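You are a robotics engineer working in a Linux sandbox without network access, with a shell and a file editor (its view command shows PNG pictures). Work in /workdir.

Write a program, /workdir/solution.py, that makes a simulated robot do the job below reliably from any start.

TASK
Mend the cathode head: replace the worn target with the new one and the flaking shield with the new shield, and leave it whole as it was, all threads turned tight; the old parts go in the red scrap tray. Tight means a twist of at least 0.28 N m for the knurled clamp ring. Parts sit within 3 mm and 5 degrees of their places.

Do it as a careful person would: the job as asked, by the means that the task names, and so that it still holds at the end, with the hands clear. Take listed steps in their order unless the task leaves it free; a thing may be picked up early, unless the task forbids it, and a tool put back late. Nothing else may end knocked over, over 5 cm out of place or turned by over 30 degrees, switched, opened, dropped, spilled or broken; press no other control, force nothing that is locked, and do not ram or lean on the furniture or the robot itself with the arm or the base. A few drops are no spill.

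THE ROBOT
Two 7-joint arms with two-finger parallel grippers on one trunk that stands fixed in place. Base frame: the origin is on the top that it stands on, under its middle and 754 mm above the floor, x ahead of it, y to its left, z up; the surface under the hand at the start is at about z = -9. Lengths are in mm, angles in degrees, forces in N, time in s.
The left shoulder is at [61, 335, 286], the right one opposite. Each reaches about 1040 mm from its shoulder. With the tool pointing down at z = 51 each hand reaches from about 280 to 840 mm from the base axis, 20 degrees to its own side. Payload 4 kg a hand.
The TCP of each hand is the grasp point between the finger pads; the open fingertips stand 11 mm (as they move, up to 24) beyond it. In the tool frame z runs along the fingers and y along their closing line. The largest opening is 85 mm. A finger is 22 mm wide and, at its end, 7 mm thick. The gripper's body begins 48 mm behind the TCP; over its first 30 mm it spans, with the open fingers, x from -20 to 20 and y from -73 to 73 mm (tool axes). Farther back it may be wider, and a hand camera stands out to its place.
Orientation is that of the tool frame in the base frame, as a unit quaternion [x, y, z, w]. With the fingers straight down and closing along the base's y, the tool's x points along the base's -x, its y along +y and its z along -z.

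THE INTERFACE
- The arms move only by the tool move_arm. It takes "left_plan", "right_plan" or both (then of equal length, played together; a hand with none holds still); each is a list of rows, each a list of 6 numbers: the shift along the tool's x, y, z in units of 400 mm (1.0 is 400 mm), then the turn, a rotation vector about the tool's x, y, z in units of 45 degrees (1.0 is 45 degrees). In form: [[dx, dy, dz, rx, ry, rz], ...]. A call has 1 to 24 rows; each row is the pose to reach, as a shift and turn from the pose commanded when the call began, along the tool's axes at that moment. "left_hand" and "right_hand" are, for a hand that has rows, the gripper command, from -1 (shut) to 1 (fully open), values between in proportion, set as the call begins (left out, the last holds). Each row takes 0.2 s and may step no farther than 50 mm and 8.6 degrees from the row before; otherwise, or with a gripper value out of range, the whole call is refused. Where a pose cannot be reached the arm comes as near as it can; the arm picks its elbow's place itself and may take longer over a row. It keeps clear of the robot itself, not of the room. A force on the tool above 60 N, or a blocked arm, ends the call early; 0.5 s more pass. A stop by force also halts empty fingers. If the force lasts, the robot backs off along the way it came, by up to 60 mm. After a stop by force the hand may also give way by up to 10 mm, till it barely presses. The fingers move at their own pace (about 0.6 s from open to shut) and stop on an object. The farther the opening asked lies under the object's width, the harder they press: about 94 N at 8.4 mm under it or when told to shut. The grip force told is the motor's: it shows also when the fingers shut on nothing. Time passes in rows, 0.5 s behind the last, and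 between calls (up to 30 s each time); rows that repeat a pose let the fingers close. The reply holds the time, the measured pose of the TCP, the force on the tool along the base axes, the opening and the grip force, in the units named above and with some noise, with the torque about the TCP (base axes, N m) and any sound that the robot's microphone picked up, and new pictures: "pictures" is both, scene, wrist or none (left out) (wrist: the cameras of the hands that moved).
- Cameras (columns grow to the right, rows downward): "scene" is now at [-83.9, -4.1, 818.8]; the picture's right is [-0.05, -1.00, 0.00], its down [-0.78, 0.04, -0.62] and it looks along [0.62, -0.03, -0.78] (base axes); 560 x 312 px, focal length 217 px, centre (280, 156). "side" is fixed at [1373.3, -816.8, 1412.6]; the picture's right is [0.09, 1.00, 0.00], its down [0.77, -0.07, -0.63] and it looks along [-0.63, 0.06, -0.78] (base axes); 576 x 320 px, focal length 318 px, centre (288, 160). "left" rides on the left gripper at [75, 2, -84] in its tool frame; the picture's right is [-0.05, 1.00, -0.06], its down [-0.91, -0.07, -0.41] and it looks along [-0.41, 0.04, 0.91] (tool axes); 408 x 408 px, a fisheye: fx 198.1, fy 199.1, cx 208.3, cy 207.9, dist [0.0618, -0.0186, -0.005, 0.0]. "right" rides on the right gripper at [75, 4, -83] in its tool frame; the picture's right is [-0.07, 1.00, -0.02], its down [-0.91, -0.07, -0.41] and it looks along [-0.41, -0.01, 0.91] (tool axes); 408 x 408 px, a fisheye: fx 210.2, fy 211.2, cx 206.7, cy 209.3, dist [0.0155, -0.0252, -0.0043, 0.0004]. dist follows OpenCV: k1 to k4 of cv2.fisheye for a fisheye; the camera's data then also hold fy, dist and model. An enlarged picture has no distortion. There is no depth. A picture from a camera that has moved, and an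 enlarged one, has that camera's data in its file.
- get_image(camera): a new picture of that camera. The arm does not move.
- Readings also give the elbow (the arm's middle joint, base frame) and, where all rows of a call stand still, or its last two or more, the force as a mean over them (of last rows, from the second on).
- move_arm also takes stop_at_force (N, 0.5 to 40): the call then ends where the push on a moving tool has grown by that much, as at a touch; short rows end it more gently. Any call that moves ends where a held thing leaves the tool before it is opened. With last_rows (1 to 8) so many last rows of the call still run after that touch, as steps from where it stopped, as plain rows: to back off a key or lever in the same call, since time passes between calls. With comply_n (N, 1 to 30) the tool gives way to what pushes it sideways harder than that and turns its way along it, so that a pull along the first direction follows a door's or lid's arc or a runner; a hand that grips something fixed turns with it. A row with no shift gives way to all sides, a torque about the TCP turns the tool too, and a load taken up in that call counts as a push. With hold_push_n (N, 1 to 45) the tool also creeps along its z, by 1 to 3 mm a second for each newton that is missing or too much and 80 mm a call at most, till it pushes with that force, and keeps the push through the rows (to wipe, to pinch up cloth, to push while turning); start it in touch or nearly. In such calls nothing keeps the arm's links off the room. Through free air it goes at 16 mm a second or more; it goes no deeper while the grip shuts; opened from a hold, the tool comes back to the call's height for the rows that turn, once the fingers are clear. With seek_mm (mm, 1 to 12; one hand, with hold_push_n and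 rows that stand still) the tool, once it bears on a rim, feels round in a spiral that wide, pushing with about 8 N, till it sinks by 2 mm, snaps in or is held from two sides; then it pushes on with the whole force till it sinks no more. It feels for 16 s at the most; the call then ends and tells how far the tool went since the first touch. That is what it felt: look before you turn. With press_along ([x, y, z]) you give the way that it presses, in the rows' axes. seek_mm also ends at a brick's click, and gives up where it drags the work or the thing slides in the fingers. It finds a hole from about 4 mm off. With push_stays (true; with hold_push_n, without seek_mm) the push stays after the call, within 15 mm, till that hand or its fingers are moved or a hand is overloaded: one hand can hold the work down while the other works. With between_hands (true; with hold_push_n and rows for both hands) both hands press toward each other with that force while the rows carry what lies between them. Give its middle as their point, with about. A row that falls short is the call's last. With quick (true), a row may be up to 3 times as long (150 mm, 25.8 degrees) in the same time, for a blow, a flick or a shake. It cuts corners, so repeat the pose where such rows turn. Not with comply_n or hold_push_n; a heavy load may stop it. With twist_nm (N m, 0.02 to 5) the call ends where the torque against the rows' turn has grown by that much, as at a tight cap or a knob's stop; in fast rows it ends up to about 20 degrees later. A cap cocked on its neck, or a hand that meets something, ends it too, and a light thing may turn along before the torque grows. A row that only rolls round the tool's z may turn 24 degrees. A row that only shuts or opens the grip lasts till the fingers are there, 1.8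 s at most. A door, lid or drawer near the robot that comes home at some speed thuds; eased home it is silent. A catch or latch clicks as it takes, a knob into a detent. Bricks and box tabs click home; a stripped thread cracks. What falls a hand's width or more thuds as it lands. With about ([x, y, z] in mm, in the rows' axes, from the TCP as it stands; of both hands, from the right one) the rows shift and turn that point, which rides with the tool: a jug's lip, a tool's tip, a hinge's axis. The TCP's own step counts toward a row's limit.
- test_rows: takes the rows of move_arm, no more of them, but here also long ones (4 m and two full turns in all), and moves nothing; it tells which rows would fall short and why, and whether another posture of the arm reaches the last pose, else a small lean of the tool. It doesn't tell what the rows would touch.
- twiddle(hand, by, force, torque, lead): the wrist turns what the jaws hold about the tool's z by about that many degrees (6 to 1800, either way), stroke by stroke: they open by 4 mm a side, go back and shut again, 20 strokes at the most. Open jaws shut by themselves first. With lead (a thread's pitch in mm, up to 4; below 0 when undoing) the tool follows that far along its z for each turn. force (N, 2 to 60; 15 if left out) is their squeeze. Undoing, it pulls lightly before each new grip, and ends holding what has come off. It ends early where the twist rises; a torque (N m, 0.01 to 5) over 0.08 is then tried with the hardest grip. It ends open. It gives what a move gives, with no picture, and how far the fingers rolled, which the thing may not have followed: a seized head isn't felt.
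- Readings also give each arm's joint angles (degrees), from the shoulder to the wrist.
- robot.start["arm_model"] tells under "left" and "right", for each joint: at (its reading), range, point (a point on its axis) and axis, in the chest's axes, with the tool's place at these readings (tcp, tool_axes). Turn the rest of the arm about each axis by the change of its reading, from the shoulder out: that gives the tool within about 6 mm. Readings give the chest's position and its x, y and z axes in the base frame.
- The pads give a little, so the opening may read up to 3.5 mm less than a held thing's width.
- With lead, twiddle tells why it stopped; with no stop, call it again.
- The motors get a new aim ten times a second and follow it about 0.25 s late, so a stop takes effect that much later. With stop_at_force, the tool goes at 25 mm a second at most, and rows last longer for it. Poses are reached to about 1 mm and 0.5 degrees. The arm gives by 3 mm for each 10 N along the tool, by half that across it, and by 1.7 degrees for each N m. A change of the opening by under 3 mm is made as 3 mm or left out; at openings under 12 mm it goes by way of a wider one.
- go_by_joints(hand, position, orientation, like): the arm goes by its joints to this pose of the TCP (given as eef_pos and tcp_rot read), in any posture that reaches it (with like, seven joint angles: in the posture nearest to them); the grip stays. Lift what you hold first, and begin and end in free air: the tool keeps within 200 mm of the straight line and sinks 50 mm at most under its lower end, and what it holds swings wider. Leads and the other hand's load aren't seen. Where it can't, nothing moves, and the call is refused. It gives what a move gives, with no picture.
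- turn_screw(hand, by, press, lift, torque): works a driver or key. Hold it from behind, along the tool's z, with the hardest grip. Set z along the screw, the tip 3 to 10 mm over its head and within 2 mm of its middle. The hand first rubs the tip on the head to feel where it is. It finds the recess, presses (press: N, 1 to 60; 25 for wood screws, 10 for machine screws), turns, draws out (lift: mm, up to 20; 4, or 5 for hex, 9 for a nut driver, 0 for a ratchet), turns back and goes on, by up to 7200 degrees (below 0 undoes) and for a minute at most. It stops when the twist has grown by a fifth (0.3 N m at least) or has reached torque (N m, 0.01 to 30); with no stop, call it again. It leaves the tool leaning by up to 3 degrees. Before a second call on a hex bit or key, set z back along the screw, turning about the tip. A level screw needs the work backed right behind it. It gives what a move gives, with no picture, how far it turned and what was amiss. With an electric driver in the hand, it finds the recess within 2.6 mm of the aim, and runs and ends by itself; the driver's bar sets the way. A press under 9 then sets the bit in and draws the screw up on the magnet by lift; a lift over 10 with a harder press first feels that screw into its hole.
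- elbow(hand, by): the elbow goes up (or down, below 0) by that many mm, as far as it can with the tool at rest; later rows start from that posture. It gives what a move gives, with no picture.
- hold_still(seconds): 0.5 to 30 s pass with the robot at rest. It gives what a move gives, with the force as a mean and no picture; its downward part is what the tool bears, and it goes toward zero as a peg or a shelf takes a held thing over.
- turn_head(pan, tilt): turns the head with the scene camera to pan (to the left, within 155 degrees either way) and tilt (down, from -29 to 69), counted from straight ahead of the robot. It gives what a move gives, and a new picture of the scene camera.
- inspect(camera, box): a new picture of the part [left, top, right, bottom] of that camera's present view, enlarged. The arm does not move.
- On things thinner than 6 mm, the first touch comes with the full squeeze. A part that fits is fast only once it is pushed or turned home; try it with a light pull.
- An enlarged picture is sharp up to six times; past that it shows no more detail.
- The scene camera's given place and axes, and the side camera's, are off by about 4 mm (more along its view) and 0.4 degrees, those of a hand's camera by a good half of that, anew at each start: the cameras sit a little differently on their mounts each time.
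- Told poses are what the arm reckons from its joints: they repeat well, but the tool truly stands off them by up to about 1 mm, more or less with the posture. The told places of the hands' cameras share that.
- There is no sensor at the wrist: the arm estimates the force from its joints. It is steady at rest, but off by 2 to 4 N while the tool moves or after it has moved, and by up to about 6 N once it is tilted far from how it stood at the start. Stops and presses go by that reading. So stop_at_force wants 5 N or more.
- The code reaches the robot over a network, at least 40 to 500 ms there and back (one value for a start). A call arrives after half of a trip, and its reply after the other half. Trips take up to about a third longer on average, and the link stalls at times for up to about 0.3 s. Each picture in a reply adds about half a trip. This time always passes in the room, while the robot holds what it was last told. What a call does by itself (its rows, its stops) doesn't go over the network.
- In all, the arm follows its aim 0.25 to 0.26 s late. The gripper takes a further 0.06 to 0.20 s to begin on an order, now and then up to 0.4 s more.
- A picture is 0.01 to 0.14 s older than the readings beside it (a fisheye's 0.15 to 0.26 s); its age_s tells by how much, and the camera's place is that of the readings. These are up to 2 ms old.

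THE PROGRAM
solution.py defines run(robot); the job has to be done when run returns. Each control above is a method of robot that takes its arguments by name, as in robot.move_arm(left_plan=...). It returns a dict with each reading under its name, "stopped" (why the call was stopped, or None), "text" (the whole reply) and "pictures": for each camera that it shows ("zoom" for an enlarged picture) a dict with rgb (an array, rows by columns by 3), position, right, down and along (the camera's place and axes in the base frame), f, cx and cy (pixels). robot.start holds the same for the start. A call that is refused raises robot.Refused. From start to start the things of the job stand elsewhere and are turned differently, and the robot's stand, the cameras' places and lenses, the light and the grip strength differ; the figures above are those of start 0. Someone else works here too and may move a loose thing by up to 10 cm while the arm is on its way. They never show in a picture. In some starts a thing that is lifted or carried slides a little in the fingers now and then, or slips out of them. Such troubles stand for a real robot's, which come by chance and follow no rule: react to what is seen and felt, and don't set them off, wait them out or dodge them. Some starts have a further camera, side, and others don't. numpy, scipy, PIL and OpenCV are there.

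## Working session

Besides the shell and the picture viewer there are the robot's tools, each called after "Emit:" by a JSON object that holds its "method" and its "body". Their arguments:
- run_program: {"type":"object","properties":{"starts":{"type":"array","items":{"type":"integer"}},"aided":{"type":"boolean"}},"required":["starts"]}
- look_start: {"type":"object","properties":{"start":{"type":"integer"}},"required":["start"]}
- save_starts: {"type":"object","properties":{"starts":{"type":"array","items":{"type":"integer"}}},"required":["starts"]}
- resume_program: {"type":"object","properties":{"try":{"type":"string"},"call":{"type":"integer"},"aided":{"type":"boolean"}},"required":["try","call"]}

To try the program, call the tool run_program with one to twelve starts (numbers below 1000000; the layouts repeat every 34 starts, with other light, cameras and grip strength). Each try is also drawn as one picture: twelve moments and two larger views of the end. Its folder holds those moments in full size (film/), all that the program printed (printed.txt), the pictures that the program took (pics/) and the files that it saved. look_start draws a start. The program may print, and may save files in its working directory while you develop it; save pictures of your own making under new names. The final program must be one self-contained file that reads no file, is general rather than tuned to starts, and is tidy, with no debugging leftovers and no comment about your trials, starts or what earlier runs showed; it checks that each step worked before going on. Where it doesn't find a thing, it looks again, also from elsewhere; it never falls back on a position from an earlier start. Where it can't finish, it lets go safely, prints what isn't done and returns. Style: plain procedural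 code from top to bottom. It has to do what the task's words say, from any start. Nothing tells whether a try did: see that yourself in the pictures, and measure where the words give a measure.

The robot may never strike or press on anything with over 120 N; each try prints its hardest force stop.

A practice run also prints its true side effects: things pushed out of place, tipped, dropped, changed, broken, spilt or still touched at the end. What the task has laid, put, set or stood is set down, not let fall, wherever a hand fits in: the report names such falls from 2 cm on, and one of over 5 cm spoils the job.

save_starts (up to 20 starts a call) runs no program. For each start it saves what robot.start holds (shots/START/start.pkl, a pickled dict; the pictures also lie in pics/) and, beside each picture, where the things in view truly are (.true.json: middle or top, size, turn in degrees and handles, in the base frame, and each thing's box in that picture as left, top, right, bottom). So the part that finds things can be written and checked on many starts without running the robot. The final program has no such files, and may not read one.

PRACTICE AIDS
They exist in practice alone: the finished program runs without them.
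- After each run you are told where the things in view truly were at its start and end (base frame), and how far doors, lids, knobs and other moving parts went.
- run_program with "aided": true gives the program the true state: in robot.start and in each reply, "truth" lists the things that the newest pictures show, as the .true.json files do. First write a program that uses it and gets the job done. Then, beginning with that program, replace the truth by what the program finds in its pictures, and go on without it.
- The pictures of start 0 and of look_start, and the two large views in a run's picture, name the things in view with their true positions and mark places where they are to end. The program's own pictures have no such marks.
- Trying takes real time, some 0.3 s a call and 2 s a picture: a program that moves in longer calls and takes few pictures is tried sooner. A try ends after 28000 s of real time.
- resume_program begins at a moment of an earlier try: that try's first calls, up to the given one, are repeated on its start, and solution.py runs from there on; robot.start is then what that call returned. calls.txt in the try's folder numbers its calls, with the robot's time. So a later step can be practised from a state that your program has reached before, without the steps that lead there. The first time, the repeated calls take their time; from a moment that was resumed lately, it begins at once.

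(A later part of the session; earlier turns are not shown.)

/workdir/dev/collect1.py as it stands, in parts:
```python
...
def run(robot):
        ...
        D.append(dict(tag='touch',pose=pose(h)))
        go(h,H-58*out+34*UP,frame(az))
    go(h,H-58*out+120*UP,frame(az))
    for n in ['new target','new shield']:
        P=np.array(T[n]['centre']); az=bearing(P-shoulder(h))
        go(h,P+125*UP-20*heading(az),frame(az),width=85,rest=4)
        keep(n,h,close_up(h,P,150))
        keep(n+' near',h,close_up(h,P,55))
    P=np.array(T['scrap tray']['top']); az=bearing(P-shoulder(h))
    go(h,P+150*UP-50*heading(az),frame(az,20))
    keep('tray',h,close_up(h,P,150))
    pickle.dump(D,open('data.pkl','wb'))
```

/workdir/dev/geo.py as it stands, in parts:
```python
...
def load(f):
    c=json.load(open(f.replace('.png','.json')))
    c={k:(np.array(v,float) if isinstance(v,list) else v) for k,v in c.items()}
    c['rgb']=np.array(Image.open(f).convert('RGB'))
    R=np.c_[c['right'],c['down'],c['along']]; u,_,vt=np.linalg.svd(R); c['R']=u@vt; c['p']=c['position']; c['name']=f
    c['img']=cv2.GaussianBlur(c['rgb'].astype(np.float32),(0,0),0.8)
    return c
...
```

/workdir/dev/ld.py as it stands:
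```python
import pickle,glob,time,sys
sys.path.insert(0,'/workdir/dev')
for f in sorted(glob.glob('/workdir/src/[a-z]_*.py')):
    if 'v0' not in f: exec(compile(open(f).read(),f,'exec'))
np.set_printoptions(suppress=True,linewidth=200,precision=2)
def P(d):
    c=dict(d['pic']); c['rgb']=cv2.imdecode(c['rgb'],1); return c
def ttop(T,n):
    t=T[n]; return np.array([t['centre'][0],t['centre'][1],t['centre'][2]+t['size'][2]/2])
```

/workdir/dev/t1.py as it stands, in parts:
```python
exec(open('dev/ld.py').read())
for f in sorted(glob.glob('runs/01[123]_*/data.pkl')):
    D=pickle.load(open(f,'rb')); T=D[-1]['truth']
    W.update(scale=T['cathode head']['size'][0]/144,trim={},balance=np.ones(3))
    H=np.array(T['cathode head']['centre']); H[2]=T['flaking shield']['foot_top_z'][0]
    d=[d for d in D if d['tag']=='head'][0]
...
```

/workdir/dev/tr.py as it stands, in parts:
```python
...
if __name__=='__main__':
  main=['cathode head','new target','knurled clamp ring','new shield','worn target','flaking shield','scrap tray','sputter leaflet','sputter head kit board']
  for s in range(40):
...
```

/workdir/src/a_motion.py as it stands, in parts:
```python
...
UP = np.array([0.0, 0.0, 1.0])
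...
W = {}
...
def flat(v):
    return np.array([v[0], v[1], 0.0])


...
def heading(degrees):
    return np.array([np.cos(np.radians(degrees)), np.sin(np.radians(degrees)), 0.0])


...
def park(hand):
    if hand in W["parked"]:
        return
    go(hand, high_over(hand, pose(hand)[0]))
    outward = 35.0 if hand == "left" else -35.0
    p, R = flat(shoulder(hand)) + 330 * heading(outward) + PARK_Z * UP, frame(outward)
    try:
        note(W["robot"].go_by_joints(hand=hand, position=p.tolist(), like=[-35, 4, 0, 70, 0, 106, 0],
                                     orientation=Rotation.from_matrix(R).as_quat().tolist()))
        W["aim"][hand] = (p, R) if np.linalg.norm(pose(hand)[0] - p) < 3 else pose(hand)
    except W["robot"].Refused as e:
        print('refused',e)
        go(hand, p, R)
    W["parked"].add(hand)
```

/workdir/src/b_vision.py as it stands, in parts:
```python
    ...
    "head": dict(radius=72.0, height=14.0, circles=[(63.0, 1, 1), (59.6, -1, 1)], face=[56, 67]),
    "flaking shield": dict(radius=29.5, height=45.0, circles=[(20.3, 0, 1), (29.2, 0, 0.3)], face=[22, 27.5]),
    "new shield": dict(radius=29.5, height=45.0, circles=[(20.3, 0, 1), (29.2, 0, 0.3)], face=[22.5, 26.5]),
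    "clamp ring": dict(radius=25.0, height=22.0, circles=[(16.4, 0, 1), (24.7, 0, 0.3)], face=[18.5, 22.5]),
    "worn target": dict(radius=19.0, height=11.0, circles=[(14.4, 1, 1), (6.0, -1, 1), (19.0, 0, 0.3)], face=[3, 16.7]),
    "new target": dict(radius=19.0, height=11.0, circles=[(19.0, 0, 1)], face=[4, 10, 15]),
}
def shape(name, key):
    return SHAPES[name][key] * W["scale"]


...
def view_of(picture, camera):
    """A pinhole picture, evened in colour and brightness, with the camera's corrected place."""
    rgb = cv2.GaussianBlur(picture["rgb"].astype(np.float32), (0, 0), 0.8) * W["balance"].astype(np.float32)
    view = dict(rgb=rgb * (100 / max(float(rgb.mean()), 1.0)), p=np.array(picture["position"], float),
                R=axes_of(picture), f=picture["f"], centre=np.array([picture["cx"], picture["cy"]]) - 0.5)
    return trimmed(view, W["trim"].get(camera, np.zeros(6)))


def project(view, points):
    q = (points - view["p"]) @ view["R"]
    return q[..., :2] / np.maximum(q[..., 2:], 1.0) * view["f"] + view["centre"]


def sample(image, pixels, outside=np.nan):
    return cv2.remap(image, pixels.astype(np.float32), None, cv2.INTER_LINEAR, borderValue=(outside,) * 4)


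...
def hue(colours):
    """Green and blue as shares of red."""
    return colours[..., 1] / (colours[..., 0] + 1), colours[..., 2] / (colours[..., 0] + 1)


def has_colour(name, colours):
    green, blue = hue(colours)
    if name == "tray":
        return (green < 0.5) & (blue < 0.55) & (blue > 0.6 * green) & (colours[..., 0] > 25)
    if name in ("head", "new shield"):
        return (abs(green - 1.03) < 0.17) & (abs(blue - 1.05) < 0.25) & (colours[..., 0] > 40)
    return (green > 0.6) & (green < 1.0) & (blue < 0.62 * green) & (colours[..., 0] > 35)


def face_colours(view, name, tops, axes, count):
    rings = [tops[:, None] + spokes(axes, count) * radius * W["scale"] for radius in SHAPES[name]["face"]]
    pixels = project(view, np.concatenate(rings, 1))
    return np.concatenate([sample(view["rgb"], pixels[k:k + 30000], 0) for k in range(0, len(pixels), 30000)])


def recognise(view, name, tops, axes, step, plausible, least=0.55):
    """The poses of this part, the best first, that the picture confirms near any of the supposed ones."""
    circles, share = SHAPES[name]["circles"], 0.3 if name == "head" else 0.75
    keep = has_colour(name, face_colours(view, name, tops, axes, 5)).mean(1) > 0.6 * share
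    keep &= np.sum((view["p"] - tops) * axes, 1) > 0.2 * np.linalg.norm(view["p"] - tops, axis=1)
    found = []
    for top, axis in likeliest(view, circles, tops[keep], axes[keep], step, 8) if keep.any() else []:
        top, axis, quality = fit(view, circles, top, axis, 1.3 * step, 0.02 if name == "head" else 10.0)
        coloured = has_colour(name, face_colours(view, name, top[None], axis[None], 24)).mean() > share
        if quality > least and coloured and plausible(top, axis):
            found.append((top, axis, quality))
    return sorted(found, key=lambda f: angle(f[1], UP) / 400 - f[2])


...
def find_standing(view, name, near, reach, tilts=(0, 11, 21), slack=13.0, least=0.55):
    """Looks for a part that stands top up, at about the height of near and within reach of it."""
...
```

```bash
cd /workdir && mkdir -p old && mv src/a_motion_v0.py old/ && python - <<'E'
s=open('src/a_motion.py').read()
s=s.replace('''    except W["robot"].Refused as e:
        print('refused',e)
''','''    except W["robot"].Refused:
''')
open('src/a_motion.py','w').write(s.rstrip()+"\n\n\n")
s=open('src/b_vision.py').read()
s=s.replace('''0.02 if name == "head" else 10.0''','''0.3 if name == "head" else 10.0''')
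s=s.replace('''    if name in ("head", "new shield"):
''','''    if name == "board":
        return (green > 1.15) & (blue > 1.35)
    if name in ("head", "new shield"):
''')
s=s.rstrip()+'''


def patches(views, name, centre, reach, heights, step):
    """Rectangles (middle, long and short half side, bearing) round what has this colour at all these heights."""
    ticks = np.arange(-reach, reach, step)
    ground = np.stack(np.meshgrid(ticks, ticks, [0.0]), -1)[:, :, 0] + flat(centre)
    common = np.ones(ground.shape[:2], np.uint8)
    for z in heights:
        seen = np.any([has_colour(name, sample(v["rgb"], project(v, ground + z * UP), 0)) for v in views], 0)
        seen = cv2.morphologyEx(seen.astype(np.uint8), cv2.MORPH_OPEN, np.ones((2 * int(5 / step) + 1,) * 2, np.uint8))
        for outline in cv2.findContours(seen, cv2.RETR_EXTERNAL, cv2.CHAIN_APPROX_SIMPLE)[0]:
            cv2.fillPoly(seen, [cv2.convexHull(outline) if name == "tray" else outline], 1)
        common &= seen
    found = []
    for outline in cv2.findContours(common, cv2.RETR_EXTERNAL, cv2.CHAIN_APPROX_SIMPLE)[0]:
        middle, sides, degrees = cv2.minAreaRect(outline)
        if cv2.contourArea(outline) > 0.6 * sides[0] * sides[1] > 0:
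            found.append(dict(middle=ground[0, 0] + flat(middle) * step, half=(np.sort(sides)[::-1] + 1) * step / 2,
                              bearing=degrees if sides[0] > sides[1] else degrees + 90))
    return sorted(found, key=lambda box: -box["half"].prod())


def outside(box, points):
    """How far the points lie outside a rectangle, seen from above; below 0 inside it."""
    sides = np.column_stack([heading(box["bearing"]), heading(box["bearing"] + 90)])
    return (np.abs((points - box["middle"]) @ sides) - box["half"]).max(-1)


'''
open('src/b_vision.py','w').write(s)
E
cat > dev/t2.py <<'E'
exec(open('dev/ld.py').read())
for f in sorted(glob.glob('runs/01[123]_*/data.pkl')):
    D=pickle.load(open(f,'rb')); T=D[-1]['truth']
    W.update(scale=1.0,trim={},balance=np.ones(3))
    H=np.array(T['cathode head']['centre']); H[2]=T['flaking shield']['foot_top_z'][0]
    tiles=[d for d in D if d['tag']=='tile']
    px=np.concatenate([P(d)['rgb'].reshape(-1,3) for d in tiles]).astype(float); px=px[px.min(1)>np.percentile(px.min(1),75)]
    c=np.median(px,0); W['balance']=c.mean()/c
    V=[view_of(P(d),'x') for d in tiles]
    print(f,W['balance'],T['cathode head']['size'][0]/144)
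    t0=time.time()
    r=find_standing(V[0],'head',np.r_[H[:2]+[100,50],15],450,tilts=(0,),slack=120,least=0.3)
    print('  head',[((a-H).round(),round(q,2)) for a,b,q in r],'%.1fs'%(time.time()-t0), np.array(hue(np.median(face_colours(V[0],'head',H[None],UP[None],24)[0],0))))
    W['scale']=T['cathode head']['size'][0]/144
    for n in ['new target','new shield']:
        for v in V:
            t0=time.time()
            r=find_standing(v,n,np.r_[H[:2]+[-100,0],ttop(T,n)[2]+3],450,tilts=(0,14),slack=120,least=0.3)
            print('  ',n,[((a-ttop(T,n)).round().tolist(),round(q,2)) for a,b,q in r],'%.1fs'%(time.time()-t0))
    b=patches(V,'board',H,700,[H[2]-14],4.0); B=T['sputter head kit board']
    print('  board',[(x['middle'][:2],x['half']*2,round(x['bearing'])) for x in b[:2]],B['centre'],B['size'],B['yaw'])
    b=patches(V,'tray',H,400,[H[2]-14,H[2]+6],2.5); B=T['scrap tray']
    print('  tray',[(x['middle'][:2]-B['top'][:2],x['half']*2,round(x['bearing'])) for x in b[:2]],B['size'],B['yaw'])
    b=patches([view_of(P(D[-1]),'x')],'tray',np.array(B['top']),200,[H[2]-14,H[2]+6],2.0)
    print('  tray',[(x['middle'][:2]-B['top'][:2],x['half']*2,round(x['bearing'])) for x in b[:2]])
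E
python dev/t2.py | cut -c1-260 | sed 's/array//g; s/  */ /g' | head -75
```

```text
runs/011_start1/data.pkl [0.87 1. 1.18] 1.0763888888888888
 head [(([ -2., -13., -5.]), 0.37)] 0.3s [0.98 0.98]
 new target [([-5.0, -6.0, -2.0], 1.0), ([-20.0, -2.0, 8.0], 0.82), ([86.0, 165.0, 4.0], 0.65), ([52.0, 158.0, 6.0], 0.57), ([66.0, 151.0, 4.0], 0.53), ([55.0, 172.0, 5.0], 0.49), ([71.0, 174.0, 3.0], 0.5)] 2.0s
 new target [] 1.4s
 new target [([-4.0, -7.0, -3.0], 1.0), ([-19.0, -2.0, 8.0], 0.87), ([65.0, 159.0, 2.0], 0.67), ([58.0, 159.0, 5.0], 0.58), ([57.0, 171.0, 5.0], 0.56), ([51.0, 164.0, 5.0], 0.52), ([57.0, 160.0, 3.0], 0.47), ([54.0, 159.0, 5.0], 0.43)] 1.2s
 new shield [([2.0, -8.0, -7.0], 1.0)] 2.3s
 new shield [([1.0, -8.0, -6.0], 0.97)] 1.3s
 new shield [([3.0, -8.0, -8.0], 0.98)] 1.8s
 board [(([ 697.21, -129.06]), ([638.56, 285.45]), 168), (([208.06, -70.31]), ([237.81, 216.23]), 93)] [707.0, -122.0, 1.0] [646.0, 289.0, 7.0] -11.0
 tray [(([-10.5, -5.8]), ([124.61, 123.32]), 167)] [161.0, 119.0] 166.0
 tray [(([-1.18, 3.29]), ([161.1 , 114.54]), 166)]
runs/011_start12/data.pkl [0.95 1. 1.05] 1.0763888888888888
 head [] 0.3s [0.94 0.86]
 new target [([-2.0, -5.0, 5.0], 0.97), ([-1.0, -5.0, 4.0], 0.97), ([-7.0, -1.0, 7.0], 0.86), ([-4.0, -2.0, 7.0], 0.71), ([305.0, 132.0, 3.0], 0.66), ([296.0, 126.0, 4.0], 0.6), ([296.0, 133.0, 3.0], 0.58), ([299.0, 129.0, 3.0], 0.42)] 1.7s
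 new target [([-0.0, -5.0, 2.0], 0.56), ([-1.0, -5.0, 4.0], 0.55), ([-1.0, -5.0, 4.0], 0.54), ([-6.0, -1.0, 6.0], 0.51)] 1.2s
 new target [([-1.0, -5.0, 4.0], 0.96), ([-0.0, -5.0, 3.0], 0.96), ([-7.0, -1.0, 8.0], 0.84), ([-5.0, -2.0, 7.0], 0.7)] 1.1s
 new shield [([-1.0, -7.0, 3.0], 0.9), ([-1.0, -8.0, 7.0], 0.56), ([-226.0, 50.0, -5.0], 0.47), ([-4.0, -12.0, 6.0], 0.4), ([-57.0, 500.0, 6.0], 0.41), ([-231.0, 50.0, -1.0], 0.35), ([1.0, -8.0, 0.0], 0.35)] 2.2s
 new shield [([-130.0, 383.0, 2.0], 0.31)] 1.4s
 new shield [([-2.0, -7.0, 3.0], 0.76), ([-1.0, -8.0, 2.0], 0.76), ([-0.0, -8.0, 1.0], 0.76), ([-226.0, 50.0, -5.0], 0.5), ([-229.0, 53.0, -1.0], 0.46)] 1.3s
 board [(([ 710.07, -134.74]), ([652.84, 286.27]), 168), (([208.14, -69.12]), ([236.3 , 216.49]), 92)] [711.0, -129.0, -3.0] [647.0, 281.0, 8.0] -13.0
 tray [(([-3.64, -2.97]), ([151.06, 115.27]), 169)] [164.0, 107.0] 169.0
 tray [(([-1.15, 2.23]), ([154.97, 101.63]), 169)]
runs/011_start4/data.pkl [0.9 0.97 1.16] 0.9444444444444444
 head [(([ 12., -7., -27.]), 0.69), (([418., 215., -2.]), 0.32)] 0.2s [1.04 1.14]
 new target [([395.0, -118.0, 6.0], 0.72), ([128.0, -166.0, -1.0], 0.73), ([365.0, -261.0, 4.0], 0.68), ([394.0, -115.0, 2.0], 0.68), ([126.0, -165.0, 5.0], 0.63)] 1.8s
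 new target [([-6.0, -0.0, 5.0], 1.0), ([117.0, -159.0, 3.0], 0.64), ([130.0, -166.0, -1.0], 0.64), ([126.0, -173.0, 4.0], 0.53), ([119.0, -156.0, 3.0], 0.5), ([129.0, -151.0, 7.0], 0.48), ([127.0, -161.0, 0.0], 0.38)] 1.4s
 new target [([-6.0, -0.0, 5.0], 1.0), ([369.0, -257.0, -0.0], 0.77), ([393.0, -117.0, 8.0], 0.69), ([129.0, -166.0, -2.0], 0.68), ([365.0, -256.0, 4.0], 0.64), ([129.0, -165.0, 2.0], 0.57)] 1.4s
 new shield [([443.0, -119.0, 5.0], 0.76), ([398.0, -82.0, 1.0], 0.43), ([415.0, -257.0, 2.0], 0.4), ([458.0, -265.0, 3.0], 0.4), ([412.0, -255.0, 7.0], 0.38), ([408.0, 22.0, 6.0], 0.37)] 1.5s
 new shield [([-9.0, -1.0, -2.0], 0.98), ([-9.0, -1.0, -1.0], 0.97), ([-9.0, -1.0, -1.0], 0.97), ([-9.0, -1.0, -2.0], 0.97), ([338.0, 46.0, 4.0], 0.52)] 1.4s
 new shield [([-9.0, -1.0, -0.0], 0.97), ([-9.0, -1.0, -1.0], 0.97), ([-9.0, -1.0, -1.0], 0.97), ([-9.0, -1.0, -1.0], 0.97), ([444.0, -120.0, 3.0], 0.75), ([412.0, -256.0, 6.0], 0.34), ([416.0, -257.0, 2.0], 0.36)] 1.8s
 board [(([ 366.17, -179.16]), ([658.41, 298.32]), 98), (([251.68, 346.18]), ([251.36, 244.14]), 105)] [372.0, -179.0, 1.0] [657.0, 297.0, 8.0] -81.0
 tray [(([-5.55, -2.36]), ([157.26, 120.99]), 111)] [152.0, 113.0] 111.0
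 tray [(([-3.44, -0.76]), ([157.41, 119.8 ]), 111)]
runs/011_start5/data.pkl [0.9 1.02 1.1 ] 1.0208333333333333
 head [(([-17., -5., 7.]), 0.8)] 0.2s [0.97 0.98]
 new target [([-9.0, -4.0, -0.0], 1.0), ([-15.0, -2.0, 3.0], 0.75), ([-16.0, -2.0, 5.0], 0.74), ([214.0, 161.0, 4.0], 0.66), ([225.0, 159.0, 6.0], 0.63), ([225.0, 153.0, 2.0], 0.64), ([229.0, 160.0, 1.0], 0.61), ([218.0, 152.0, 1.0], 0.6)] 1.5s
 new target [([-11.0, -4.0, 1.0], 1.0), ([-10.0, -4.0, 1.0], 0.99), ([-16.0, -2.0, 4.0], 0.74), ([-15.0, -2.0, 3.0], 0.74)] 1.0s
 new target [([-9.0, -4.0, -0.0], 0.99), ([-16.0, -2.0, 4.0], 0.76), ([-15.0, -2.0, 3.0], 0.73), ([-14.0, -2.0, 3.0], 0.68)] 1.3s
 new shield [([-5.0, -3.0, -6.0], 0.88)] 1.9s
 new shield [([-6.0, -3.0, -5.0], 0.9)] 1.7s
 new shield [] 1.6s
 board [(([634.09, 151.06]), ([680.17, 271.09]), 14), (([166.66, 4.89]), ([241.41, 216.18]), 115)] [650.0, 157.0, -5.0] [690.0, 277.0, 8.0] 14.0
 tray [(([-13.87, -5.42]), ([150.85, 113.4 ]), 21)] [154.0, 110.0] -159.0
 tray [(([0.07, 2.15]), ([158.6, 116. ]), 21)]
runs/012_start1/data.pkl [0.86 0.99 1.2 ] 1.0763888888888888
 head [(([-6., -4., -1.]), 0.47)] 0.3s [0.96 0.99]
 new target [([-4.0, -7.0, -2.0], 1.0), ([60.0, 164.0, -1.0], 0.63), ([56.0, 161.0, 3.0], 0.59), ([58.0, 168.0, 3.0], 0.58), ([63.0, 164.0, 0.0], 0.49), ([60.0, 178.0, 1.0], 0.47)] 1.8s
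 new target [([-5.0, -7.0, -1.0], 1.0), ([56.0, 166.0, 3.0], 0.61), ([60.0, 164.0, -0.0], 0.6), ([57.0, 161.0, 3.0], 0.59), ([60.0, 178.0, 1.0], 0.55), ([62.0, 164.0, 0.0], 0.5)] 1.5s
 new shield [([2.0, -8.0, -7.0], 1.0), ([258.0, 350.0, 2.0], 0.43)] 2.1s
 new shield [([3.0, -8.0, -8.0], 0.98), ([257.0, 350.0, 3.0], 0.47)] 2.0s
 board [(([ 697.79, -129.13]), ([640.48, 286.98]), 168), (([274., -68.]), ([240., 92.]), 90)] [707.0, -122.0, 1.0] [646.0, 289.0, 7.0] -11.0
 tray [(([-10.13, -6.53]), ([124.37, 123.77]), 76)] [161.0, 119.0] 166.0
 tray [(([-0.82, 1.71]), ([153.83, 113.57]), 166)]
runs/012_start13/data.pkl [0.89 0.98 1.17] 0.9930555555555556
 head [(([ 5., -4., -10.]), 0.97)] 0.2s [1.01 0.96]
 new target [([2.0, 1.0, -3.0], 0.98), ([183.0, -25.0, 3.0], 0.73), ([192.0, -31.0, 1.0], 0.69), ([197.0, -27.0, 2.0], 0.62), ([186.0, -19.0, 6.0], 0.62), ([187.0, -29.0, 4.0], 0.62)] 1.6s
 new target [([1.0, 1.0, -3.0], 0.99), ([1.0, 1.0, -3.0], 0.98), ([-3.0, 6.0, 6.0], 0.78), ([197.0, -27.0, 1.0], 0.69), ([196.0, -25.0, -2.0], 0.63), ([195.0, -26.0, 5.0], 0.57)] 1.2s
 new shield [([-0.0, -2.0, -6.0], 0.95), ([-0.0, -2.0, -6.0], 0.95), ([-0.0, -2.0, -6.0], 0.95), ([380.0, -133.0, 3.0], 0.54), ([-4.0, 1.0, -3.0], 0.52), ([409.0, -24.0, 0.0], 0.39)] 1.7s
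 new shield [([-0.0, -2.0, -6.0], 1.0), ([-0.0, -2.0, -6.0], 0.99), ([-0.0, -2.0, -6.0], 0.99), ([-3.0, 1.0, -4.0], 0.54), ([-16.0, 2.0, 4.0], 0.33)] 1.4s
 board [(([ 372.33, -304.61]), ([657.67, 279.95]), 95), (([299.8 , 150.31]), ([250.47, 110.62]), 3)] [374.0, -306.0, -4.0] [664.0, 280.0, 8.0] -84.0
 tray [(([-5.5 , 6.78]), ([164.38, 110.16]), 95)] [173.0, 114.0] 95.0
 tray [(([-0.16, -0.1 ]), ([164.6 , 120.92]), 95)]
runs/012_start18/data.pkl [0.91 0.99 1.12] 1.0555555555555556
 head [(([-10., 3., 11.]), 0.51), (([-27., 343., -1.]), 0.33)] 0.2s [1.02 1. ]
 new target [([-0.0, 4.0, 2.0], 1.0), ([51.0, 145.0, -1.0], 0.64), ([53.0, 149.0, 0.0], 0.63), ([43.0, 145.0, 2.0], 0.61), ([45.0, 138.0, 2.0], 0.58), ([48.0, 129.0, 4.0], 0.57), ([54.0, 144.0, 3.0], 0.53), ([39.0, 155.0, 2.0], 0.48)] 1.3s
 new target [([-0.0, 4.0, 2.0], 1.0), ([51.0, 144.0, -1.0], 0.63), ([54.0, 148.0, 0.0], 0.62), ([43.0, 145.0, 2.0], 0.62), ([45.0, 138.0, 3.0], 0.59), ([48.0, 129.0, 3.0], 0.53), ([39.0, 155.0, 2.0], 0.46)] 1.0s
 new shield [([4.0, 0.0, -2.0], 0.92), ([4.0, 0.0, -2.0], 0.91), ([4.0, 0.0, -2.0], 0.91), ([0.0, -1.0, 7.0], 0.57)] 1.9s
 new shield [([4.0, 0.0, -3.0], 0.89), ([4.0, 0.0, -2.0], 0.88), ([3.0, 0.0, -1.0], 0.88), ([1.0, -1.0, 7.0], 0.56), ([-6.0, 1.0, 3.0], 0.35)] 1.6s
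 board [(([677.97, 201.13]), ([690.96, 300.54]), 14)] [678.0, 203.0, -5.0] [688.0, 291.0, 8.0] 14.0
 tray [(([1.52, 4.5 ]), ([169.42, 117.43]), 6)] [166.0, 110.0] -174.0
 tray [(([ 0.5 , -0.05]), ([169.37, 114.84]), 6)]
runs/012_start24/data.pkl [0.96 1. 1.05] 1.0763888888888888
 head [(([-14., 12., 3.]), 0.44)] 0.2s [0.98 0.93]
 new target [([-10.0, 6.0, 2.0], 1.0), ([228.0, -79.0, 1.0], 0.66), ([215.0, -77.0, 5.0], 0.65), ([217.0, -80.0, 1.0], 0.61), ([216.0, -84.0, 3.0], 0.62), ([227.0, -84.0, 1.0], 0.54), ([216.0, -94.0, 2.0], 0.47), ([221.0, -81.0, -0.0], 0.47)] 1.5s
 new target [([-11.0, 6.0, 4.0], 1.0), ([219.0, -80.0, -0.0], 0.63), ([228.0, -79.0, 0.0], 0.62), ([217.0, -77.0, 3.0], 0.62), ([226.0, -84.0, 3.0], 0.6), ([215.0, -84.0, 4.0], 0.58), ([222.0, -81.0, -1.0], 0.55), ([216.0, -94.0, 3.0], 0.48)] 1.0s
```

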